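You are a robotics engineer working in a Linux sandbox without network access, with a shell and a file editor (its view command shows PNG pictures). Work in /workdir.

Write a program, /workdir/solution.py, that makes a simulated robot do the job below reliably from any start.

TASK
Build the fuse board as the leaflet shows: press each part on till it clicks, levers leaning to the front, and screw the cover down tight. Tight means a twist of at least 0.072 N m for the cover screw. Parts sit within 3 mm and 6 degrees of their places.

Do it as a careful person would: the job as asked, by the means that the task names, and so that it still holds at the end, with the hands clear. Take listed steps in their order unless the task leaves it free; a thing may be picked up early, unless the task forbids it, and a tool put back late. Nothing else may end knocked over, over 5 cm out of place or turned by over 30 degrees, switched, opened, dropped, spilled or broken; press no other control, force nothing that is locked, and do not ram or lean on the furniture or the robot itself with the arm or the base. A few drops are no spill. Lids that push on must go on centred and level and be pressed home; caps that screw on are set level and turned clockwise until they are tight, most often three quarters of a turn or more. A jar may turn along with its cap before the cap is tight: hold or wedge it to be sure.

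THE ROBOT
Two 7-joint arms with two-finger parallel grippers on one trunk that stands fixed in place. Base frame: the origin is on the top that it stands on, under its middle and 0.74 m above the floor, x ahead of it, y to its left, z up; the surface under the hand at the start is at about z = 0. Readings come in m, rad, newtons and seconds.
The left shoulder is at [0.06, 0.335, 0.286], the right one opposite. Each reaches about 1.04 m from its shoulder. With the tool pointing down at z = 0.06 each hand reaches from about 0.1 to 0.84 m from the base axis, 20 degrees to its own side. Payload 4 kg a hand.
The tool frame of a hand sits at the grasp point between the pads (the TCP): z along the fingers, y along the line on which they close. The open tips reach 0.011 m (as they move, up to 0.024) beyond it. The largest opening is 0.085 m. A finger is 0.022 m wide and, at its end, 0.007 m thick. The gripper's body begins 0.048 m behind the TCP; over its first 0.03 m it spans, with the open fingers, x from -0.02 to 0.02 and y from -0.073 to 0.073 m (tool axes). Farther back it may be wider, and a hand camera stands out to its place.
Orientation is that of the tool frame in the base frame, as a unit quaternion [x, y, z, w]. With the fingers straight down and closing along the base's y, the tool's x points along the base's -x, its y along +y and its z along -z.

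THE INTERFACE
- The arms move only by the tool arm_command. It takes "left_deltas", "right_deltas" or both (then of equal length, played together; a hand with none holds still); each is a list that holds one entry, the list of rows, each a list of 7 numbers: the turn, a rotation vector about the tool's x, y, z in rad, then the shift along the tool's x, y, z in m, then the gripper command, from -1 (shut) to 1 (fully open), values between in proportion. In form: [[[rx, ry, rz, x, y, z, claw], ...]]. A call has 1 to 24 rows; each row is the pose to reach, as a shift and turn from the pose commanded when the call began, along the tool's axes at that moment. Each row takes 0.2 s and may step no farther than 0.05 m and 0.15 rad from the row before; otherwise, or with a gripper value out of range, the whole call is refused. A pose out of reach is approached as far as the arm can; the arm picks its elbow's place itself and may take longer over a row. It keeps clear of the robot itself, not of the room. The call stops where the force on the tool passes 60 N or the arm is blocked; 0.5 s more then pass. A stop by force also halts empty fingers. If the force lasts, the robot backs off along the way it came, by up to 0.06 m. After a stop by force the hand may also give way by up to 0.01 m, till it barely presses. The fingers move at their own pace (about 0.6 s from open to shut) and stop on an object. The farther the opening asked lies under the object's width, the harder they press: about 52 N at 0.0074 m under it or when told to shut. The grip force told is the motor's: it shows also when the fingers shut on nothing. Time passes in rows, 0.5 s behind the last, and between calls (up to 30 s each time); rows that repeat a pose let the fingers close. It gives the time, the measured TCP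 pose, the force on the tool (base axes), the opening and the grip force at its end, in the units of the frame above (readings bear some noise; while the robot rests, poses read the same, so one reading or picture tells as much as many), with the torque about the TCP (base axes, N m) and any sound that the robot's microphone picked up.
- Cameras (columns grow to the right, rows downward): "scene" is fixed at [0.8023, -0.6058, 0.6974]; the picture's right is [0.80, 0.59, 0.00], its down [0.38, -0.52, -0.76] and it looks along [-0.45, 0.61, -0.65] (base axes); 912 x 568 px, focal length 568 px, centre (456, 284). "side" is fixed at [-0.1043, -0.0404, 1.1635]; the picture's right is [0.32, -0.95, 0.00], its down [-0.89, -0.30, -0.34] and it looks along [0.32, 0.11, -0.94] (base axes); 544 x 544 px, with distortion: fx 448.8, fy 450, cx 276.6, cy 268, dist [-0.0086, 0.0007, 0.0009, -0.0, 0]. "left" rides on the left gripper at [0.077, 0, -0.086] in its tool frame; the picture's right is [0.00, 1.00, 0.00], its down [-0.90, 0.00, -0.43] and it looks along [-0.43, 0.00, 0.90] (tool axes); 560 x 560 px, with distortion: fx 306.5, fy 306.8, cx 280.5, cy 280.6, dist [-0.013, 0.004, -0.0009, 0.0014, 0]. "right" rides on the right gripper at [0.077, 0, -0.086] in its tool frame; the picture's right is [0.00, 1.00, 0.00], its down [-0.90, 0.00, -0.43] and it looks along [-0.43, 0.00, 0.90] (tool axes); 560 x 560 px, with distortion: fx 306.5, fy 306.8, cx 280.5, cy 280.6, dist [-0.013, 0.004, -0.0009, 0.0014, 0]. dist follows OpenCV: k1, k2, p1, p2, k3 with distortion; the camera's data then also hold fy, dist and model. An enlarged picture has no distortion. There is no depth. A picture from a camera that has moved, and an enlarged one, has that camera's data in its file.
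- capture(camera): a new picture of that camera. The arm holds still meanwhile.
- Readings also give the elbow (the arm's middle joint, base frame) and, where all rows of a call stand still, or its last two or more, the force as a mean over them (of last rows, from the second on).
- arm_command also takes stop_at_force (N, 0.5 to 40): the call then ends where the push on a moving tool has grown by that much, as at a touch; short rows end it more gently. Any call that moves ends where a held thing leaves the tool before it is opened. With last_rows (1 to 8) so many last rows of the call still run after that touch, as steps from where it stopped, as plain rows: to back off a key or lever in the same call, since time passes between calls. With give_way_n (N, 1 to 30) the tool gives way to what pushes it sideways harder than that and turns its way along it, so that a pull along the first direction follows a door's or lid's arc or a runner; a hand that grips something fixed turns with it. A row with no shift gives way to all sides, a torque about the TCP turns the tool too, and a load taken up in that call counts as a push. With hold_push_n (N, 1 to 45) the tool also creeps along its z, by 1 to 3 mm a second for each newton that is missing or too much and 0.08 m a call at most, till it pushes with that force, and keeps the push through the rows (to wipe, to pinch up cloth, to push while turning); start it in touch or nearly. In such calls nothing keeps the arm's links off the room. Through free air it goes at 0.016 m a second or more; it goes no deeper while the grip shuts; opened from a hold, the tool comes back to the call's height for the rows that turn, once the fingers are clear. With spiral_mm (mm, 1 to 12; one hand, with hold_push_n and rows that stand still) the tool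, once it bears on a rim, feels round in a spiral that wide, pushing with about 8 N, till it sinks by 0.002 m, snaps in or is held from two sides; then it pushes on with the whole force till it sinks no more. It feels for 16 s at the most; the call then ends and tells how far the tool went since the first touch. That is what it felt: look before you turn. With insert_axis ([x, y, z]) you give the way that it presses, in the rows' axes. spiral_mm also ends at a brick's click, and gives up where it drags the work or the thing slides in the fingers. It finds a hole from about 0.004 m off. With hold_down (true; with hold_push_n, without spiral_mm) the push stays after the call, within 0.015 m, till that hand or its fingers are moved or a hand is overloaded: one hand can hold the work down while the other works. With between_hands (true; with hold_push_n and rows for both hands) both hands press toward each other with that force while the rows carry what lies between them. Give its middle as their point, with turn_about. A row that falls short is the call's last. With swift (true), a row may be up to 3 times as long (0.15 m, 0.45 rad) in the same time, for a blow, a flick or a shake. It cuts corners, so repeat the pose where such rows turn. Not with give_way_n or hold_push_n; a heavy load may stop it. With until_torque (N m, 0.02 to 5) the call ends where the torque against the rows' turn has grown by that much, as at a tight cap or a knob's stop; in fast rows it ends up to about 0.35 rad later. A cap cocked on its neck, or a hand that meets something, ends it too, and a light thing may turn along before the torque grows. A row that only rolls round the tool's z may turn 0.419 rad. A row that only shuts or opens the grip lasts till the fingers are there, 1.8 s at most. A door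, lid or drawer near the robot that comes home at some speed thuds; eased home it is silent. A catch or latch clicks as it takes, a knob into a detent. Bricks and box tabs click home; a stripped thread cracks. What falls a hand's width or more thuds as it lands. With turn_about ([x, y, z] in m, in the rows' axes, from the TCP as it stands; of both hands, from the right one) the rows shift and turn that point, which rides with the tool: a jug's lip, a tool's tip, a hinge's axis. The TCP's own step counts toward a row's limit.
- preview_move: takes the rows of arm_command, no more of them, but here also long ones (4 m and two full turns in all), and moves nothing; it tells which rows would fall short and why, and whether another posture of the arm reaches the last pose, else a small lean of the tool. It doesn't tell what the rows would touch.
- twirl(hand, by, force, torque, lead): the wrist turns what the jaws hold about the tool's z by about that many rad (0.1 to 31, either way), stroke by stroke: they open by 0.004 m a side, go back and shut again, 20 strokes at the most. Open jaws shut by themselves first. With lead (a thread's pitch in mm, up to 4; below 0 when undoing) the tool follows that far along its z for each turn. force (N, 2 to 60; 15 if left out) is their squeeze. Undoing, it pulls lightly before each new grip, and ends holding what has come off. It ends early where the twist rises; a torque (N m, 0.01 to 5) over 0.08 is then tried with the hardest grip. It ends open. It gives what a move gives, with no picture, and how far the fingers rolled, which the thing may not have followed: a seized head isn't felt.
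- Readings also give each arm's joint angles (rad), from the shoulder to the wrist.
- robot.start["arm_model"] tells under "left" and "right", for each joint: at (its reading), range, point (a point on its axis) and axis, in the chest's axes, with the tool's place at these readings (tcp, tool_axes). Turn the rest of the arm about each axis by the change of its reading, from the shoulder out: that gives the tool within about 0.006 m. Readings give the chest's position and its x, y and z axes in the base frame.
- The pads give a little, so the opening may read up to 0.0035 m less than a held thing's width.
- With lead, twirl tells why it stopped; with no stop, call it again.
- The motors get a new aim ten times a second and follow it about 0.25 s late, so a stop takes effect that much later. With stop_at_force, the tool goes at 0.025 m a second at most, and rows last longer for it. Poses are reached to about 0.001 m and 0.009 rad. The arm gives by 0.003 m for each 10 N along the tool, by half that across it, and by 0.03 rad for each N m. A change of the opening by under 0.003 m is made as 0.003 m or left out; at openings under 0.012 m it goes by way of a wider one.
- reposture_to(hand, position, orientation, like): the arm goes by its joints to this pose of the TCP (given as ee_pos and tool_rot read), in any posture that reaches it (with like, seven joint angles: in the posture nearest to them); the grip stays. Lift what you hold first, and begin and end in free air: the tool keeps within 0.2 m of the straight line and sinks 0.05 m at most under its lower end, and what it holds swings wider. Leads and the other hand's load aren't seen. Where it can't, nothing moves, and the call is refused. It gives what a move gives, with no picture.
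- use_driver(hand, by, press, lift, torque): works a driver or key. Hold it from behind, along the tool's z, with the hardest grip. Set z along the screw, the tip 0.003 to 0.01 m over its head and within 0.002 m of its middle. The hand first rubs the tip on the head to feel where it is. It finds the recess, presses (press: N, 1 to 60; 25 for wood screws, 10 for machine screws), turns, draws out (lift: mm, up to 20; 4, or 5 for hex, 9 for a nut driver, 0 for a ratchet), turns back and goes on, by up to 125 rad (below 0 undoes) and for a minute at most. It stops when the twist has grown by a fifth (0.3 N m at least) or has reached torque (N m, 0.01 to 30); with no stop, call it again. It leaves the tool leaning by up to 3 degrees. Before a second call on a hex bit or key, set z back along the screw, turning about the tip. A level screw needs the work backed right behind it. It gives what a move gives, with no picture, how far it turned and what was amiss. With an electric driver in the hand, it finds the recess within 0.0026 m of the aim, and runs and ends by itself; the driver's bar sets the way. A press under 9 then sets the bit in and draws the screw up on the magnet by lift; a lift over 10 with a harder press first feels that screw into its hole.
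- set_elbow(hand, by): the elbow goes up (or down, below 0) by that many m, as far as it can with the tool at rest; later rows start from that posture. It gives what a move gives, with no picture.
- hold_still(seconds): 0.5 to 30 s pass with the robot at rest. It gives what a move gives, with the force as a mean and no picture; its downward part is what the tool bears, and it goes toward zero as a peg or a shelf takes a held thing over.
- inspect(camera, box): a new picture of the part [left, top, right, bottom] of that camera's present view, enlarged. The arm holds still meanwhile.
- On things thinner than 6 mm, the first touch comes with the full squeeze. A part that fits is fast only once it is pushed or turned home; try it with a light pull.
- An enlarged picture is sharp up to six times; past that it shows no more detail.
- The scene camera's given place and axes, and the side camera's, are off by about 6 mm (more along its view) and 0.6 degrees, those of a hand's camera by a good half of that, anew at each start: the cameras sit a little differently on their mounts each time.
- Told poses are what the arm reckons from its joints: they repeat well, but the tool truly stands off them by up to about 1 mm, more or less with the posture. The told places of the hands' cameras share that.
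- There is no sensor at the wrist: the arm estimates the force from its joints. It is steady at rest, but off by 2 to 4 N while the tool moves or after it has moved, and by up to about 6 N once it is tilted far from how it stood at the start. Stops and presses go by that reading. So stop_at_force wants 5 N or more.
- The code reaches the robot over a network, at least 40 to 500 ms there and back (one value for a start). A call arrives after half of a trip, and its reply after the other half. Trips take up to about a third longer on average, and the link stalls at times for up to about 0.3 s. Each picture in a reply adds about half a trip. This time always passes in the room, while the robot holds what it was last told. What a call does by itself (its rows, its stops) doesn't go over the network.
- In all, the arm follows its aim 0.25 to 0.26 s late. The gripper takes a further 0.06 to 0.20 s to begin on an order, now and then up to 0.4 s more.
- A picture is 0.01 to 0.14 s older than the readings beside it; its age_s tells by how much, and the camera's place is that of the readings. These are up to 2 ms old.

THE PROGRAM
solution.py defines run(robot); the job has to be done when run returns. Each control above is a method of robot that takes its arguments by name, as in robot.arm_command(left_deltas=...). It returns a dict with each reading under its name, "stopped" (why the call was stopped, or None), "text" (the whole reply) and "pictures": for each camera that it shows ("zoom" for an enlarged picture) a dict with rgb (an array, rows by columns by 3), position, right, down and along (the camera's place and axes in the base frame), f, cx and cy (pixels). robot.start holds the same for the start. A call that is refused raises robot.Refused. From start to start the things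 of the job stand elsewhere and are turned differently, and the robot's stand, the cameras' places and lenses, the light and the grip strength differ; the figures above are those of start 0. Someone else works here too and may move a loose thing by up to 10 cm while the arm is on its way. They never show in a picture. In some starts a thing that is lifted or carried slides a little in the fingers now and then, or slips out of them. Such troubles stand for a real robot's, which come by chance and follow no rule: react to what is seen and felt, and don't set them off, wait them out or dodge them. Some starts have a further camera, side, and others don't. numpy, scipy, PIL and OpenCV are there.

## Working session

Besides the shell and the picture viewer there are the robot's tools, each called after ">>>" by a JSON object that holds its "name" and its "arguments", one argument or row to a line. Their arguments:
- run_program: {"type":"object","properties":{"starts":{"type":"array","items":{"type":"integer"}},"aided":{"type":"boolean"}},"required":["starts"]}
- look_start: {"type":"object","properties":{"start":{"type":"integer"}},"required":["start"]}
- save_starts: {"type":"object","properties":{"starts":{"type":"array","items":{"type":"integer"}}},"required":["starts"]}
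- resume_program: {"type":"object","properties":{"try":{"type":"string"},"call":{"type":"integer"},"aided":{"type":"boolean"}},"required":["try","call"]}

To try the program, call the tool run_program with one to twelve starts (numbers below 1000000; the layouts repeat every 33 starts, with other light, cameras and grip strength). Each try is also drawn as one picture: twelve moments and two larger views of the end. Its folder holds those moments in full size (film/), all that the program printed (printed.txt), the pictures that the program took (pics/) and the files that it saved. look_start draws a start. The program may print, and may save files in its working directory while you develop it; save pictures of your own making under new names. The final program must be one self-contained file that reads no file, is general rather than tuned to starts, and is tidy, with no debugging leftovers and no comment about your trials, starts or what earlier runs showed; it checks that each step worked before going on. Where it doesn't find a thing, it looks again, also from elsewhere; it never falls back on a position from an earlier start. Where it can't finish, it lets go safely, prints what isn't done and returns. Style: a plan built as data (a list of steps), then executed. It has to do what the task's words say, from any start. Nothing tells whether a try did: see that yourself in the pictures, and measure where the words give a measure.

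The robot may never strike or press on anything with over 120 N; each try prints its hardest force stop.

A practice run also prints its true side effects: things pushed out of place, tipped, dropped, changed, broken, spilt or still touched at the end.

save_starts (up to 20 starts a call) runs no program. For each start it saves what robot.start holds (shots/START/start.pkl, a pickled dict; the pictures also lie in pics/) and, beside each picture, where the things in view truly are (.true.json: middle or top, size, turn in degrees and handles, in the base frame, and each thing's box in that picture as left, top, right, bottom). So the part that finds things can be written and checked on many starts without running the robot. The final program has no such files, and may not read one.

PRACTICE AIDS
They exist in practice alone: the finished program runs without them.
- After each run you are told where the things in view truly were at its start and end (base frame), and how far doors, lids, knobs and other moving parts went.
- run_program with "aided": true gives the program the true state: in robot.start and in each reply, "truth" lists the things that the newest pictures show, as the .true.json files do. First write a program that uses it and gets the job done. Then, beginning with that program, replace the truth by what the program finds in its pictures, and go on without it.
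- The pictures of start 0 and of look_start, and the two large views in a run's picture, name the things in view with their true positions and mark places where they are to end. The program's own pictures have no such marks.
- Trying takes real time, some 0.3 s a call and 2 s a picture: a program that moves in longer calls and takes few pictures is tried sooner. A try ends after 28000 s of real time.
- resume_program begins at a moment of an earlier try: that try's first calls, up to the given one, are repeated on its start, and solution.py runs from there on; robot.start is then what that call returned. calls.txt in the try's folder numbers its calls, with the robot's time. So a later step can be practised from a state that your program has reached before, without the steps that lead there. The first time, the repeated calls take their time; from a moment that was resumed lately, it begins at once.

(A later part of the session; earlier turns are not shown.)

```bash
cd /workdir; cat src/g_planner.py
```

```text
# ---------------------------------------------------------------- planning

HOVER = 0.06                        # how far above a grip the hand arrives and leaves
STANDOFF = 0.075                    # the same, along the tool, where two hands meet
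SNUG, ROOMY = 1.0 * MM, 18 * MM
DETOUR = 2.5                        # what it costs to change the grip on the way
SLACK = 7                           # mm by which the fingers open to let go in a tight place
MEETING_ROOM = np.array([[0.28, -0.2, 0.16], [0.5, 0.2, 0.36]])


@dataclass
class Berth:
    """Where a thing is to go."""
    poses: list                     # any of these will do
    way: np.ndarray                 # the offsets from it by which the thing comes, from the top down
    lean: float                     # how far the tool may lean there
    let_go: bool = True

    def path(self, tool):
        return through([pose(offset) @ tool for offset in (*self.way, np.zeros(3))])


@dataclass
class Meeting:
    pose: np.ndarray                # of the thing, in the air
    grip: Grip                      # of the hand that takes it


def through(corners, step=0.012):
    return np.concatenate([corners[:1], *(line(A, B, step) for A, B in itertools.pairwise(corners))])


def from_above(tool):
    """Whether the fingers point down enough, and shut level enough, to work on the bench."""
    return tool[2, 2] < -0.4 and abs(tool[2, 1]) < 0.15


def descent(tool):
    return through([raised(tool, HOVER), tool])


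def advance(tool):
    return through([tool @ shift(z=-STANDOFF), tool])


def sweep(chain, knots):
    """The tool's poses, half a row apart, as the joints go evenly from knot to knot and pause at each."""
    poses, shares = [], np.linspace(0, 1, 60)
    for a, b in itertools.pairwise(knots):
        dense = chain.tool(a + shares[:, None] * (b - a))
        shifts = np.linalg.norm(np.diff(dense[:, :3, 3], axis=0), axis=1) / ROW_SHIFT
        turns = np.linalg.norm(np.diff(dense[:, :3, :3], axis=0), axis=(1, 2)) / math.sqrt(2) / ROW_TURN
        progress = np.cumsum([0, *np.maximum(shifts, turns) + 1e-9])
        even = np.interp(np.linspace(0, progress[-1], 2 * math.ceil(progress[-1]) + 1)[1:], progress, shares)
        poses += list(chain.tool(a + np.append(even, [1, 1])[:, None] * (b - a)))
    return np.array(poses)


def straight(corners):
    """The same along straight lines."""
    poses = []
    for A, B in itertools.pairwise(corners):
        count = 2 * len(line(A, B, ROW_SHIFT, ROW_TURN))
        poses += [between(A, B, min(1, (i + 1) / count)) for i in range(count + 2)]
    return np.array(poses)


class Planner:
    """Knows what stands where, and finds grips, places and routes that touch nothing."""

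    def __init__(self, arms, box, things, fixtures):
        self.arms, self.box, self.things, self.fixtures = arms, box, things, fixtures
        self.floor = 0.0            # the hands stay above it
        self.bench = None           # the sides of an area that is known to be bench
        self.random = np.random.default_rng(0)

    def other(self, arm):
        return self.arms[1 - self.arms.index(arm)]

    def bodies(self, *without):
        return self.fixtures + [(thing.bulk or thing.shape, thing.pose) for thing in self.things
                                if thing.pose is not None and thing not in without]

    def room(self, shape, poses, bodies, limit):
        return np.minimum(shape.clearance(poses, bodies, limit), shape.lowest(poses) - self.floor)

    @staticmethod
    def links_clear(arm, postures, bodies, room):
        """Whether the links keep clear of the bodies, and the hand and wrist of their own arm."""
        foot, (upper, frames), fore, wrist = arm.links(postures)
        gaps = [shape.clearance(at, bodies, room) for shape, at in ((upper, frames), fore, wrist)] + [wrist[0].lowest(wrist[1])]
        for shape, at in (wrist, (gripper_shape(60), arm.chain.tool(postures))):
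            gaps += [shape.clearance(at, [foot], room), shape.clearance(np.linalg.inv(frames) @ at, [(upper, np.eye(4))], room)]
        return np.min(gaps) >= room

    def stance(self, arm, path, bodies):
        """Postures in which the arm can go along a short path, or None."""
        postures, costs = (values[0] for values in arm.chain.postures(path[:1]))
        for k in np.argsort(costs)[:5]:
            if np.isfinite(costs[k]) and (along := arm.chain.follow(arm.chain.settle(postures[k], path[0]), path)) is not None:
                if self.links_clear(arm, along[[0, -1]], bodies, 20 * MM):
                    return along
        return None

    def reaches(self, arm, path, *without):
        idle = self.other(arm)
        return self.stance(arm, path, self.bodies(*without) + idle.links(idle.parked)) is not None

    @staticmethod
    def ranked(arm, tools, costs):
        """The reachable ones of many tool poses as (cost, index), the easiest first."""
        costs = costs + arm.chain.postures(tools)[1].min(1) + 2.5 * (1 + tools[:, 2, 2]) if len(tools) else np.zeros(0)
        return [(costs[k], k) for k in np.argsort(costs) if np.isfinite(costs[k])]

    # ------------------------------------------------------------ taking and setting down

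    def fits(self, arm, thing, at, grip):
        """What it costs for want of room to take or leave a thing at a pose; infinite where it can't be done."""
        tool, bodies = at @ grip.pose, self.bodies(thing)
        wide, shut, path = gripper_shape(grip.ready), gripper_shape(grip.width), descent(tool)
        if min(shut.lowest(tool), wide.clearance(path, [(thing.shape, at)], 2 * SNUG).min()) < SNUG:
            return math.inf
        room = min(wide.clearance(path, bodies, ROOMY).min(), shut.clearance(tool[None], bodies, ROOMY).min())
        return 0.6 * (1 - room / ROOMY) ** 2 if room > 2.5 * SNUG and self.reaches(arm, path, thing) else math.inf

    def holds(self, thing, at, choices):
        """Those of the (arm, grip, cost) that can take a thing at a pose, about the best first."""
        queue = []
        for arm in self.arms:
            own = [(grip, cost) for who, grip, cost in choices if who is arm and from_above(at @ grip.pose)]
            tools = at @ np.array([grip.pose for grip, _ in own]).reshape(-1, 4, 4)
            queue += [(cost, id(arm), k, False, arm, own[k][0]) for cost, k in self.ranked(arm, tools, [cost for _, cost in own])]
        while queue:
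            queue.sort()
            cost, *order, checked, arm, grip = queue.pop(0)
            if checked:
                yield arm, grip, cost
            elif np.isfinite(extra := self.fits(arm, thing, at, grip)):
                queue.append((cost + extra, *order, True, arm, grip))

    def docking(self, arm, thing, grip, berth):
        """The cost of bringing a thing in a grip to its berth, and the pose it then has; None where it can't be done."""
        targets = np.array([T for T in berth.poses if (T @ grip.pose)[2, 2] < -math.cos(berth.lean)]).reshape(-1, 4, 4)
        bodies = self.bodies(thing)
        for cost, k in self.ranked(arm, targets @ grip.pose, 0.0):
            tool = targets[k] @ grip.pose
            path = berth.path(tool)
            if self.room(gripper_shape(grip.width), path, bodies, SNUG).min() < SNUG:
                continue
            if berth.let_go and self.room(gripper_shape(grip.width + SLACK), descent(tool), bodies, SNUG).min() < SNUG:
                continue
            if self.reaches(arm, path, thing):
                return cost + 5 * (1 + tool[2, 2]), targets[k]
        return None

    def finishers(self, thing, berth):
        """All (arm, grip, cost) with which a thing can go to its berth."""
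        return [(arm, grip, grip.cost + found[0]) for arm in self.arms for grip in thing.grips
                if (found := self.docking(arm, thing, grip, berth))]

    def spots(self, thing, rest):
        """Free poses on the bench, as an array."""
        near = self.bodies(thing) + [arm.links(arm.q)[0] for arm in self.arms]
        places = grid(*(np.arange(low, high, 0.035) for low, high in BENCH.T), [0])
        places = places[(places[:, :2] @ self.bench[:, :2].T + self.bench[:, 2]).max(1) < 0]
        places = places[np.min([shape.distance(apply(inv(T), places + 0.01 * Z)) for shape, T in near], axis=0) > 0.04]
        poses = np.array([pose(place) @ spun @ rest for place in places for spun in ROUND[::2]]).reshape(-1, 4, 4)
        corners = grid(*zip(thing.shape.low, thing.shape.high)) @ poses[:, :2, :3].transpose(0, 2, 1) + poses[:, None, :2, 3]
        return poses[(corners @ self.bench[:, :2].T + self.bench[:, 2]).max((1, 2)) < 0]

    def stopover(self, arm, thing, grip, takers, away_from=None):
        """A free pose on the bench at which an arm can leave a thing for one of the takers; or None."""
        poses, costs, bodies = [], [], self.bodies(thing)
        for rest in thing.rests:
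            able = sorted((t for t in takers if from_above(rest @ t[1].pose)), key=lambda t: t[2] + 2.5 * (rest @ t[1].pose)[2, 2])
            if able and from_above(rest @ grip.pose):
                poses += list(spots := self.spots(thing, rest))
                costs += list(np.min([who.chain.postures(spots @ theirs.pose)[1].min(1) + cost for taker in self.arms
                                      for who, theirs, cost in [t for t in able if t[0] is taker][:2]], axis=0))
        poses = np.array(poses).reshape(-1, 4, 4)
        costs = np.add(costs, 1.5 * np.linalg.norm(poses[:, :2, 3] - thing.pose[:2, 3], axis=1))
        if away_from is not None:
            costs[np.linalg.norm(poses[:, :3, 3] - away_from, axis=1) < thing.shape.radius + 0.17] = math.inf
        free = (poses[k] for _, k in self.ranked(arm, poses @ grip.pose, costs) if thing.shape.clearance(poses[k:k + 1], bodies, 0.025)[0] >= 0.025)
        return next((at for at in itertools.islice(free, 150)
                     if self.fits(arm, thing, at, grip) < 0.1 and next(self.holds(thing, at, takers), None)), None)

    def turners(self, thing, finishers):
        """All (arm, grip, cost) with which a thing can be set down the way up in which one of the finishers can take it."""
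        rests = [rest for rest in thing.rests if any(from_above(rest @ grip.pose) for _, grip, _ in finishers)]
        return [(arm, grip, grip.cost) for arm in self.arms for grip in thing.grips if any(from_above(rest @ grip.pose) for rest in rests)]

    @staticmethod
    def compatible(one, two, room):
        """Whether each of two hands can come to its grip on a thing, and leave it, while the other one holds."""
        return all(gripper_shape(moving.ready).clearance(advance(moving.pose), [(gripper_shape(still.width), still.pose)], room).min() >= room
                   for moving, still in ((one, two), (two, one)))

    def meeting(self, giver, thing, grip, takers):
        """How the other arm can take a thing over in the air in one of the takers' grips; or None."""
        taker, hand = self.other(giver), gripper_shape(grip.ready)
        options = [(theirs, cost) for who, theirs, cost in sorted(takers, key=lambda t: t[2])
                   if who is taker and self.compatible(grip, theirs, 4 * SNUG)][:4]
        if not options:
            return None
        count, bodies = 1500, self.bodies(thing)
        poses = np.tile(np.eye(4), (count, 1, 1))
        poses[:, :3, :3], poses[:, :3, 3] = Rotation.random(count, self.random).as_matrix(), self.random.uniform(*MEETING_ROOM, (count, 3))
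        poses = poses @ pose(-thing.shape.middle)
        poses = poses[(poses @ grip.pose)[:, 2, 2] < -0.1]
        costs = giver.chain.postures(poses @ grip.pose)[1].min(1) + 2.5 * (poses @ grip.pose)[:, 2, 2] + 3 * poses[:, 2, 3]
        costs += self.box.shape.beyond(apply(inv(self.box.pose), poses[:, :3, 3] * (1, 1, 0))) < 0.04
        ranks = sorted((cost, k, i) for i, (theirs, own) in enumerate(options)
                       for cost, k in self.ranked(taker, poses @ theirs.pose, costs + own))
        for _, k, i in ranks[:60]:
            theirs = options[i][0]
            leaving, coming = advance(poses[k] @ grip.pose)[::-1], advance(poses[k] @ theirs.pose)
            if min(self.room(shape, at, bodies, 0.04).min() for shape, at in
                   ((hand, leaving), (gripper_shape(theirs.ready), coming), (thing.shape, poses[k:k + 1]))) < 0.04:
                continue
            if (along := self.stance(giver, leaving, bodies + [(gripper_shape(theirs.width), coming[-1])])) is not None:
                if self.stance(taker, coming, bodies + giver.links(along[0]) + [(hand, leaving[0])]) is not None:
                    return Meeting(poses[k], theirs)
        return None

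    def first_holds(self, thing, finishers):
        """Arms and grips to take a thing with, the best first: those that can finish, or pass it on to one that can."""
        direct = list(itertools.islice(self.holds(thing, thing.pose, finishers), 4))
        every = self.holds(thing, thing.pose, [(arm, grip, grip.cost + DETOUR) for arm in self.arms for grip in thing.grips])
        hopeless = []
        for arm, grip, cost in itertools.islice(every, 10):
            while direct and direct[0][2] < cost + DETOUR / 2:
                yield direct.pop(0)[:2]
            if self.meeting(arm, thing, grip, finishers) or self.stopover(arm, thing, grip, finishers) is not None:
                yield arm, grip
            else:
                hopeless.append((arm, grip))
        yield from [hold[:2] for hold in direct] + hopeless

    def blocker(self, thing):
        """A loose part that keeps the hands from a thing, or None."""
        everyway = [(arm, grip, grip.cost) for arm in self.arms for grip in thing.grips]
        near = [other for other in self.things if other.loose and other.part and other is not thing and other.pose is not None]
        for other in sorted(near, key=lambda other: np.linalg.norm(other.middle - thing.middle) - other.shape.radius)[:4]:
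            without = Planner(self.arms, self.box, [kept for kept in self.things if kept is not other], self.fixtures)
            if next(without.holds(thing, thing.pose, everyway), None):
                return other
        return None

    # ------------------------------------------------------------ routes

    def route(self, arm, goal, then=()):
        """Rows that take the tool to goal in a posture from which it can go on along then; or None."""
        chain, hand = arm.chain, gripper_shape(round(max(arm.opening, arm.claw)))
        moving = [(hand, np.eye(4))] + ([(arm.load.shape, inv(arm.grip.pose))] if arm.load else [])
        bodies = self.bodies(arm.load) + self.other(arm).bodies()
        postures, costs = (values[0] for values in chain.postures(goal[None]))
        order = [k for k in np.argsort(costs + 0.04 * ((postures - arm.q) ** 2).sum(1))[:3] if np.isfinite(costs[k])]
        ends = [chain.settle(postures[k], goal) for k in order]

        def above(T, level):
            """The pose, if any, straight above T at which all that moves is as high as level."""
            short = level - min(shape.lowest(T @ at) for shape, at in moving)
            return [raised(T, short)] if short > 0.01 else []

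        def lifted(q, level, aside=(0, 0)):
            for T in above(chain.tool(q), level):
                along = chain.follow(q, line(chain.tool(q), shift(*aside) @ T, 0.04))
                yield q - 0.3 * np.eye(7)[1] * chain.signs if along is None else along[-1]

        def candidates():
            for level in (0.0, 0.13, 0.2, 0.3, 0.44):
                yield straight([arm.pose, *above(arm.pose, level), *above(goal, level), goal])
                for end in ends:
                    yield sweep(chain, [arm.q, *lifted(arm.q, level), *lifted(end, level), end])
            for end in ends * 20:
                first, last = (lifted(q, self.random.uniform(0.1, 0.35), self.random.normal(0, 0.06, 2)) for q in (arm.q, end))
                detour = [(arm.q + end + arm.parked) / 3 + self.random.normal(0, 0.4, 7)][:self.random.integers(2)]
                yield sweep(chain, [arm.q, *first, *detour, *last, end])

        def crowding(path):
            """A cost for passing close to things; infinite where it is too close."""
            away = np.minimum(*(np.linalg.norm(path[:, :3, 3] - T[:3, 3], axis=1) + 0.05 * np.linalg.norm(path[:, :3, :3] - T[:3, :3], axis=(1, 2))
                                for T in (arm.pose, goal)))
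            rooms = np.min([self.room(shape, path @ at, bodies, ROOMY) for shape, at in moving], axis=0)
            wanted = min(rooms[[0, -1]].min(), 4 * MM) - 2 * MM + 0.2 * away
            return math.inf if np.any(rooms < np.minimum(wanted / 2, 6 * MM)) else 3 * (np.minimum(wanted, ROOMY) - rooms).max().clip(0) / ROOMY

        best, least = None, math.inf
        for tried, path in enumerate(candidates()):
            if least < costs.min() + 0.5 + 0.05 * tried:
                break
            cost = 0.003 * len(path) + crowding(path)
            if cost < least and (along := chain.follow(arm.q, np.array([*path, *then]))) is not None:
                if (cost := cost + chain.strain(along[len(path) - 1])) < least and self.links_clear(arm, along[1::2], bodies, 8 * MM):
                    best, least = path[1::2], cost
        return best
```

```bash
cd /workdir; cat src/i_scout.py src/j_hands.py src/k_fitter.py src/z_plan.py
```

```text
# ---------------------------------------------------------------- looking

SURVEY_FLOOR = 0.41                 # till the bench is known, the hands stay above this
WIDE_VIEWS = [                      # arm, camera's place, what it looks at, heading in degrees
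    (1, (0.38, -0.13, 0.55), (0.2, -0.13, 0), 20), (1, (0.47, -0.22, 0.55), (0.5, -0.22, 0), 10),
    (1, (0.42, -0.43, 0.55), (0.3, -0.38, 0), -15), (0, (0.4, 0.52, 0.55), (0.22, 0.54, 0), 25),
    (0, (0.46, 0.42, 0.55), (0.48, 0.42, 0), 10), (0, (0.4, 0.13, 0.55), (0.24, 0.13, 0), -25),
    (0, (0.55, 0.08, 0.57), (0.78, 0, 0), -20)]
FOUND = 0.33                        # the grade from which a sighting counts
BOX_SPREAD = np.array([4 * MM, 4 * MM, 4 * MM, 0.01, 0.01, 0.02])
GRIP_SPREAD = np.array([3 * MM, 0.6 * MM, 3 * MM, 0.012, 0.1, 0.012])


class Scout:
    """Keeps the poses of the things up to date from the hands' pictures."""

    def __init__(self, planner, pilot):
        self.planner, self.pilot, self.box = planner, pilot, planner.box

    def look(self, arm, at=None, span=0.0):
        """A view from an arm's camera; enlarged to span around a point, if one is given."""
        robot = [body for each in self.planner.arms for body in each.bodies()] + [(shape, np.eye(4)) for shape in mast_shapes()]
        return View(arm.picture(at, span), arm.mount, robot)

    def vacant(self, thing, at, *without):
        """Whether a thing at a pose would be clear of all else that is known."""
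        return thing.shape.clearance(at[None], self.planner.bodies(thing, *without), SNUG)[0] > -3.5 * MM

    def find(self, things, areas, views):
        """Searches areas (view, middle, span) for things and gives each its best sighting that is vacant. Tells those found."""
        sightings, bodies = [], self.planner.bodies(*things)
        for view, middle, span in areas:
            plans = cache(partial(Plan, view, middle=middle, span=span, bodies=bodies))
            for thing in things:
                for template in thing.templates:
                    known = [] if thing.pose is None or abs(thing.pose[2] @ template.rest[2] - 1) > 0.1 else [thing.pose]
                    for guess in known + plans(template.cell).search(template, 3):
                        if self.vacant(thing, guess, *things) and not any(
                                other is thing and np.all(np.less(gap(guess, seen.pose), (2 * template.cell, 0.12))) for seen, other in sightings):
                            sightings.append((examine(template, guess, views, bodies, 2 * template.cell), thing))
        missing = list(things)
        for seen, thing in sorted(sightings, key=lambda pair: -pair[0].grade):
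            if thing in missing and seen.grade > FOUND and self.vacant(thing, seen.pose, *missing):
                thing.pose, thing.seen = seen.pose, seen
                missing.remove(thing)
        return [thing for thing in things if thing not in missing]

    def refine(self, thing, views):
        seen = examine(thing.seen.template, thing.pose, views, self.planner.bodies(thing), 3 * MM)
        if seen.grade > FOUND:
            thing.pose, thing.seen = seen.pose, seen
        return seen

    def sight_box(self, view, spread=BOX_SPREAD, reaches=(3 * MM, 1.5 * MM, MM)):
        """The box as one view shows it, with all the errors of that view."""
        return fit(self.box.shape, self.box.pose, [view], self.box.pose, spread, reaches, self.planner.bodies(self.box))

    def calibrate(self, views):
        """Finds how the cameras truly sit on the hands, from (arm, view) of the box."""
        for reaches in ((10 * MM, 6 * MM, 3 * MM, 2 * MM), (3 * MM, 2 * MM, MM)):
            fits = [(arm, view, self.sight_box(view, 2 * BOX_SPREAD, reaches)) for arm, view in views
                    if view.shows(apply(self.box.pose, self.box.shape.vertices)).mean() > 0.6]
            sightings = [(arm.side, view.told, inv(view.pose) @ seen.pose, seen.doubt) for arm, view, seen in fits if seen.support > 0.45]
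            self.box.pose = calibrate(self.box.pose, sightings, {arm.side: arm.mount for arm in self.planner.arms})

    def fence(self):
        """Keeps the hands from the board behind the things and the wall at their side, and notes where the bench surely is."""
        points = np.vstack([apply(T, shape.vertices) for shape, T in self.planner.bodies()[len(self.planner.fixtures):]] + [np.zeros(3)])
        self.planner.bench = ConvexHull(points[:, :2]).equations
        local = apply(inv(self.box.pose), points[:-1]) / MM
        back, left = max(local[:, 1].max(), 400), local[:, 0].min() - 150
        self.planner.fixtures += [(Shape([solid]), self.box.pose) for solid in (
            block("", both(1500), (back, back + 200), (0, SURVEY_FLOOR / MM)), block("", (left - 300, left), both(1500), (0, 1500)))]
        self.planner.floor = 0.0

    def survey(self):
        """Finds all things from above and calibrates the cameras on the box."""
        planner, arms, areas, views = self.planner, self.planner.arms, [], []
        for arm in arms:
            arm.claw = FULL_OPENING
            arm.rise(max(SURVEY_FLOOR + 0.04 - arm.pose[2, 3], 0))
        planner.floor = SURVEY_FLOOR

        def take(arm, target):
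            views.append((arm, view := self.look(arm)))
            areas.append((view, np.array(target), 0.32))

        for index, eye, target, heading in WIDE_VIEWS:
            if self.pilot.travel(arms[index], eye_pose(eye, target, heading * DEG)):
                take(arms[index], target)
        for view, middle, span in areas:
            last = self.box.seen
            if self.find([self.box], [(view, middle, span)], [view]) and last and last.grade * last.shown > self.box.seen.grade * self.box.seen.shown:
                self.box.pose, self.box.seen = last.pose, last
        if self.box.pose is None:
            raise Stuck("the box can't be found")
        self.calibrate(views)
        others = [thing for thing in planner.things if thing is not self.box and thing.rests]
        for group in ([t for t in others if t.shape.radius > 0.15], [t for t in others if t.shape.radius <= 0.15]):
            self.find(group, areas, [view for _, view in views])
        self.fence()
        for arm in arms:
            bearing = math.atan2(*(self.box.middle - arm.chain.shoulder)[1::-1])
            for angle in (-85, 85, 0):
                if self.pilot.overlook([arm], self.box.middle, 0.25, bearing + (angle + np.array([0, -15, 15])) * DEG):
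                    views.append((arm, self.look(arm)))
        self.calibrate(views)
        for thing in others:
            if thing.pose is None:
                self.search(thing)
            else:
                self.refine(thing, [view for _, view in views])

    def search(self, thing):
        """Looks for a thing from many places, first near to where it was last."""
        known = [other.middle for other in self.planner.things if other.pose is not None and other.loose]
        start, thing.pose = thing.middle if thing.pose is not None else np.median(known, axis=0), None
        places = grid(*(np.arange(low, high, 0.2) for low, high in BENCH.T), [0.02])
        places = places[(places[:, :2] @ self.planner.bench[:, :2].T + self.planner.bench[:, 2]).max(1) < 0.12]
        for place in [start * (1, 1, 0) + 0.02 * Z, *places[np.argsort(np.linalg.norm(places - start, axis=1))]]:
            if arm := self.pilot.overlook([arm for arm in self.planner.arms if not arm.load], place, 0.33):
                view = self.look(arm)
                self.review(view, thing)
                if self.find([thing], [(view, place, 0.22)], [view]):
                    return
        raise Stuck(f"the {thing.name} can't be found")

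    def review(self, view, *without):
        """Checks the loose things that a view shows, and follows those that have been moved."""
        for thing in self.planner.things:
            if thing.loose and thing.pose is not None and thing.seen and thing not in without and view.shows(thing.middle[None])[0]:
                here = examine(thing.seen.template, thing.pose, [view], self.planner.bodies(thing), 3 * MM)
                if here.shown > 0.7 and here.grade < 0.7 * FOUND:
                    before = thing.pose, thing.seen
                    if self.find([thing], [(view, thing.middle, 0.13)], [view]) and thing.seen.grade < 1.5 * FOUND:
                        thing.pose, thing.seen = before

    def respot(self, arm, thing):
        """Looks at a thing on the bench anew. Tells whether it is in the picture."""
        view = self.look(arm)
        self.review(view, thing)
        return bool(self.find([thing], [(view, thing.middle, 0.12)], [view])) and self.refine(thing, [view]).shown > 0.4

    def sense_load(self, arm, view):
        """Finds how a held thing sits between the pads."""
        thing, pads = arm.load, arm.pose @ shift(z=(fingertip(arm.grip.width) - 8) * MM)
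        bodies = self.planner.bodies(thing)

        def settled(x=0.0, z=0.0, angle=0.0):
            guess = pads @ shift(x, 0, z) @ turn(Y * angle) @ inv(pads) @ thing.pose
            return fit(thing.shape, guess, [view], pads, GRIP_SPREAD, (4 * MM, 2 * MM, MM), bodies)

        best = settled()
        if best.support < 0.65:
            best = max([best, *itertools.starmap(settled, grid([-7 * MM, 0, 7 * MM], [-7 * MM, 0, 7 * MM], np.arange(-2, 3) * 0.2))],
                       key=lambda seen: seen.support)
        arm.hold(thing, replace(arm.grip, pose=inv(best.pose) @ arm.pose))
        return best.support


# ---------------------------------------------------------------- taking, passing on and setting down

TOUCH = 9                           # newtons by which the push grows when the hand meets something


def gripping(arm, grip):
    return -4.5 < arm.opening - grip.width < 3


class Hands:
    """Gets a thing into the grip that its berth calls for."""

    def __init__(self, planner, pilot, scout):
        self.planner, self.pilot, self.scout = planner, pilot, scout

    def holder(self, thing):
        return next((arm for arm in self.planner.arms if arm.load is thing), None)

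    def arrive(self, arm, path, alone=True):
        """Brings the tool to the start of a short path that it has to follow next."""
        if not self.pilot.travel(arm, path[0], path, alone):
            raise Snag(f"no route for the {arm.side} arm")

    def check_load(self, arm):
        """Looks at what a hand holds, and gives the view."""
        if not gripping(arm, arm.grip):
            raise Snag(f"the {arm.load.name} is no longer held as it was")
        self.scout.sense_load(arm, view := self.scout.look(arm))
        return view

    def approach(self, thing, holds):
        """Brings a hand over a thing for the first of the (arm, grip) that has a route, and gives that pair or None."""
        for arm, grip in itertools.islice(holds, 6):
            path, arm.claw = descent(thing.pose @ grip.pose), grip.ready
            if self.pilot.travel(arm, path[0], path):
                return arm, grip
        return None

    def pick(self, thing, arm, grip):
        """Takes the thing over which the hand hovers."""
        for _ in range(3):
            before = thing.pose
            if not self.scout.respot(arm, thing):
                self.scout.search(thing)
            distance, angle = gap(before, thing.pose)
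            tool = thing.pose @ grip.pose
            if gap(arm.pose, raised(tool, HOVER))[0] > 0.02 or angle > 0.3 or self.planner.fits(arm, thing, thing.pose, grip) == math.inf:
                raise Snag(f"the {thing.name} is not as it was")
            arm.go(raised(tool, HOVER))
            if distance < 5 * MM:
                break
        if arm.feel(tool, TOUCH) and arm.pose[2, 3] > tool[2, 3] + 2.5 * MM:
            arm.go(raised(tool, HOVER))
            raise Snag(f"the hand met something over the {thing.name}")
        arm.set_claw(0)
        if not gripping(arm, grip):
            width = arm.opening
            arm.set_claw(max(grip.ready, width + SLACK))
            arm.go(raised(tool, HOVER))
            raise Snag(f"the fingers shut to {width:.0f} mm at the {thing.name}")
        arm.hold(thing, grip)
        arm.go(raised(arm.pose, HOVER), 0.012)
        self.check_load(arm)

    @staticmethod
    def ease(arm, resting):
        """Lets a downward push go, without leaving the place."""
        for _ in range(3):
            if (push := arm.force[2] - resting) > 4:
                arm.rise((push - 1) * GIVE)

    def let_go(self, arm, opening, at):
        """Leaves the held thing at a pose, and rises clear of it."""
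        thing = arm.load
        arm.hold(None, None)
        thing.pose = at
        arm.set_claw(opening)
        arm.rise(HOVER)

    def set_down(self, arm, at):
        """Sets the held thing on the bench."""
        thing = arm.load
        self.arrive(arm, descent(at @ arm.grip.pose))
        self.scout.review(self.check_load(arm), thing)
        tool = at @ arm.grip.pose
        if not self.scout.vacant(thing, at) or gripper_shape(arm.grip.width).lowest(tool) < 0:
            raise Snag(f"the {thing.name} can't be set down as planned")
        arm.go(raised(tool, HOVER))
        resting = arm.force[2]
        if not arm.feel(raised(tool, 6 * MM), TOUCH):
            arm.feel(raised(tool, -3 * MM), 5, 1.2 * MM)
        if arm.pose[2, 3] > tool[2, 3] + 5 * MM:
            arm.go(raised(tool, HOVER))
            raise Snag(f"something is under the {thing.name}")
        self.ease(arm, resting)
        self.let_go(arm, arm.grip.ready, at)
        if not self.scout.respot(arm, thing):
            self.scout.search(thing)

    def hand_over(self, giver, meeting):
        thing, taker, grip = giver.load, self.planner.other(giver), meeting.grip
        self.arrive(giver, advance(meeting.pose @ giver.grip.pose)[::-1])
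        taker.claw = grip.ready
        self.arrive(taker, advance(thing.pose @ grip.pose), alone=False)
        giver.play([giver.pose])
        self.check_load(giver)
        if not self.planner.compatible(giver.grip, grip, 2 * SNUG):
            raise Snag(f"the {thing.name} has slid too far to be handed over")
        spread = np.repeat([1.5 * MM, 0.01], 3)
        tool = fit(thing.shape, thing.pose, [self.scout.look(taker)], pose(thing.middle), spread, (4 * MM, 2 * MM, MM)).pose @ grip.pose
        taker.go(clear := tool @ shift(z=-STANDOFF))
        if not taker.feel(tool, TOUCH):
            taker.set_claw(0)
        if taker.claw or not gripping(taker, grip):
            taker.set_claw(grip.ready)
            taker.go(clear)
            raise Snag(f"the {taker.side} hand didn't get hold of the {thing.name}")
        giver.set_claw(giver.grip.ready)
        giver.hold(None, None)
        taker.hold(thing, grip)
        giver.go(giver.pose @ shift(z=-STANDOFF), 0.015)

    def clear_away(self, blocker, thing):
        """Moves a part that is in the way to a free place well away from a thing."""
        everyway = [(arm, grip, grip.cost) for arm in self.planner.arms for grip in blocker.grips]
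        if not (hold := self.approach(blocker, (hold[:2] for hold in self.planner.holds(blocker, blocker.pose, everyway)))):
            raise Stuck(f"the {blocker.name} is in the way and can't be reached")
        self.pick(blocker, *hold)
        self.put_aside(hold[0], thing.middle)

    def put_aside(self, arm, away_from=None):
        everyway = [(each, grip, grip.cost) for each in self.planner.arms for grip in arm.load.grips]
        if (at := self.planner.stopover(arm, arm.load, arm.grip, everyway, away_from)) is None:
            raise Stuck(f"there is no place to set the {arm.load.name} down")
        self.set_down(arm, at)

    def bring(self, thing, berth):
        """Ends with the thing held over its berth. Gives the arm, the pose that the thing is to get, and a fresh view."""
        planner = self.planner
        for arm in planner.arms:
            if arm.load not in (None, thing):
                self.put_aside(arm)
        finishers = planner.finishers(thing, berth)
        for _ in range(12):
            if not (arm := self.holder(thing)):
                if hold := self.approach(thing, planner.first_holds(thing, finishers)):
                    self.pick(thing, *hold)
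                elif blocker := planner.blocker(thing):
                    self.clear_away(blocker, thing)
                else:
                    self.scout.search(thing)
                    raise Snag(f"no way to take the {thing.name} is found")
            elif docking := planner.docking(arm, thing, arm.grip, berth):
                self.arrive(arm, berth.path(docking[1] @ arm.grip.pose))
                view = self.check_load(arm)
                if planner.docking(arm, thing, arm.grip, replace(berth, poses=[docking[1]])):
                    return arm, docking[1], view
            elif meeting := planner.meeting(arm, thing, arm.grip, finishers):
                self.hand_over(arm, meeting)
            elif (at := planner.stopover(arm, thing, arm.grip, finishers)) is not None \
                    or (at := planner.stopover(arm, thing, arm.grip, planner.turners(thing, finishers))) is not None:
                self.set_down(arm, at)
            else:
                self.put_aside(arm)
        raise Snag(f"the {thing.name} doesn't get into a good grip")

    def take_stock(self):
        """After a snag: finds out whether what was held still is."""
        for arm in self.planner.arms:
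            arm.play([arm.pose] * 2)
            if (thing := arm.load) and not gripping(arm, arm.grip):
                arm.hold(None, None)
                arm.set_claw(FULL_OPENING)
                self.scout.search(thing)


# ---------------------------------------------------------------- the steps of the job

PUSHES = (24, 36, 48)               # newtons, tried in turn till a part clicks
NEAR_BOX = np.array([1.5 * MM, 1.5 * MM, 0.7 * MM, 0.003, 0.003, 0.006])


class Fitter:
    def __init__(self, robot, things):
        self.things = {thing.name: thing for thing in things}
        self.arms, self.box = [Arm(robot, "left"), Arm(robot, "right")], self.things["box"]
        self.planner = Planner(self.arms, self.box, things, [(shape, np.eye(4)) for shape in mast_shapes()])
        self.pilot = Pilot(self.planner)
        self.scout = Scout(self.planner, self.pilot)
        self.hands = Hands(self.planner, self.pilot, self.scout)

    def berth(self, place, way, twins=(UPRIGHT,), lean=35 * DEG):
        """A berth from a place and a way in, given in mm in the frame of the box."""
        return Berth([self.box.pose @ pose(np.multiply(place, MM)) @ twin for twin in twins],
                     np.multiply(way, MM) @ self.box.pose[:3, :3].T, lean)

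    def lower(self, arm, tool, berth, tolerance):
        """Takes the held thing down its way till it touches, which has to be within tolerance of the end."""
        corners = [pose(offset) @ tool for offset in berth.way]
        arm.go(corners[0])
        resting, arm.heard = arm.force[2], ""
        if not any(arm.feel(corner, TOUCH) for corner in corners[1:]):
            arm.feel(raised(tool, -2 * MM), 7, 2.5 * MM)
        if (height := arm.pose[2, 3] - tool[2, 3]) > tolerance:
            arm.rise(corners[0][2, 3] - arm.pose[2, 3])
            raise Snag(f"the {arm.load.name} met something {height / MM:.0f} mm above its place")
        return resting

    def press(self, arm, resting):
        """Pushes down ever harder till there is a click. Tells whether there was one."""
        for push in PUSHES:
            if "snap" not in arm.heard and (missing := push - arm.force[2] + resting) > 5:
                arm.feel(raised(arm.pose, -2 * missing * GIVE - 2 * MM), min(missing, 40), 1.5 * MM)
        clicked = "snap" in arm.heard
        self.hands.ease(arm, resting)
        return clicked

    def misfit(self, arm, thing, place):
        """How far a thing is seen to be from its place in the box: the distance, and the angle."""
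        view = self.scout.look(arm)
        place = self.scout.sight_box(view, NEAR_BOX).pose @ inv(self.box.pose) @ place
        seen = fit(thing.shape, place, [view], place, np.array([2 * MM, 1.5 * MM, 1.5 * MM, 0.02, 0.02, 0.02]), (4 * MM, 2 * MM, MM), self.planner.bodies(thing))
        print("   misfit", np.round((inv(place) @ seen.pose)[:3, 3] / MM, 1), np.round(rotvec(inv(place) @ seen.pose) / DEG, 1), round(seen.support, 2))
        return gap(place, seen.pose)

    def survey(self):
        self.scout.survey()

    def press_on(self, name, place, way, twins=(UPRIGHT,), clicks=True):
        thing, berth = self.things[name], self.berth(place, way, twins)
        arm, target, view = self.hands.bring(thing, berth)
        tool = self.scout.sight_box(view, NEAR_BOX).pose @ inv(self.box.pose) @ target @ arm.grip.pose
        resting = self.lower(arm, tool, berth, 6 * MM)
        clicked = self.press(arm, resting) if clicks else True
        self.hands.ease(arm, resting)
        self.hands.let_go(arm, arm.grip.width + SLACK, target)
        thing.loose = False
        print("   clicked", clicked)
        self.misfit(arm, thing, target)

    def withdraw(self):
        for arm in self.arms:
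            self.pilot.park(arm)


# ---------------------------------------------------------------- the plan

MODULES = {"isolator": "red", "surge module": "orange", "earth leakage trip": "black", "purple breaker": "purple",
           "blue breaker": "blue", "grey breaker": "grey", "yellow breaker": "yellow", "green breaker": "green", "blank": "dark"}
ONTO_RAIL = [(-2, 0, 92), (-2, 0, 27), (-0.3, 0, 24)]
TRIES = 6


def make_things():
    return [Thing("box", box_shape(), [UPRIGHT], loose=False), Thing("screw holder", holder_shape(), [UPRIGHT], loose=False),
            Thing("leaflet", leaflet_shape(), [shift(y=-95 * MM)], bulk=leaflet_bulk(), loose=False),
            *itertools.starmap(module, MODULES.items()), bar("green bar", "green"), bar("blue bar", "blue"), busbar(), cover(), driver()]


def make_plan():
    """The steps in the leaflet's order: a label, what to do, and with what. Places are in mm in the frame of the box."""
    plan = [("find everything", Fitter.survey, {})]
    plan += [(f"press on the {name}", Fitter.press_on, dict(name=name, place=(x, TRAY_Y, 30.5), way=[(0, 0, 60), (0, 0, 10)], twins=[UPRIGHT, HALF_TURN]))
             for name, x in (("green bar", -TRAY_X), ("blue bar", TRAY_X))]
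    plan += [(f"press on the {name}", Fitter.press_on, dict(name=name, place=(SLOTS[colour][0], RAIL_Y, 9), way=ONTO_RAIL))
             for name, colour in MODULES.items()]
    plan += [("press on the busbar", Fitter.press_on, dict(name="busbar", place=(-27, -52, 51.5), way=[(0, 0, 50), (0, 0, 12)])),
             ("put on the cover", Fitter.press_on, dict(name="cover", place=(0, 0, 40), way=[(0, 0, 65), (0, 0, 37)], clicks=False)),
             ("take the hands away", Fitter.withdraw, {})]
    return plan


def carry_out(fitter, action, arguments):
    """Does one step, taking it up again after each snag."""
    for attempt in range(TRIES):
        try:
            if attempt:
                fitter.hands.take_stock()
            return action(fitter, **arguments)
        except Snag as snag:
            print(f"  {snag}")
    raise Stuck("it went wrong too often")


def run(robot):
    fitter, plan = Fitter(robot, make_things()), make_plan()
    for index, (label, action, arguments) in enumerate(plan):
        print(label)
        try:
            carry_out(fitter, action, arguments)
        except Stuck as reason:
            print(f"Stopped: {reason}. Not done: {'; '.join(step[0] for step in plan[index:])}.")
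            return
    print("The fuse board is built.")
```

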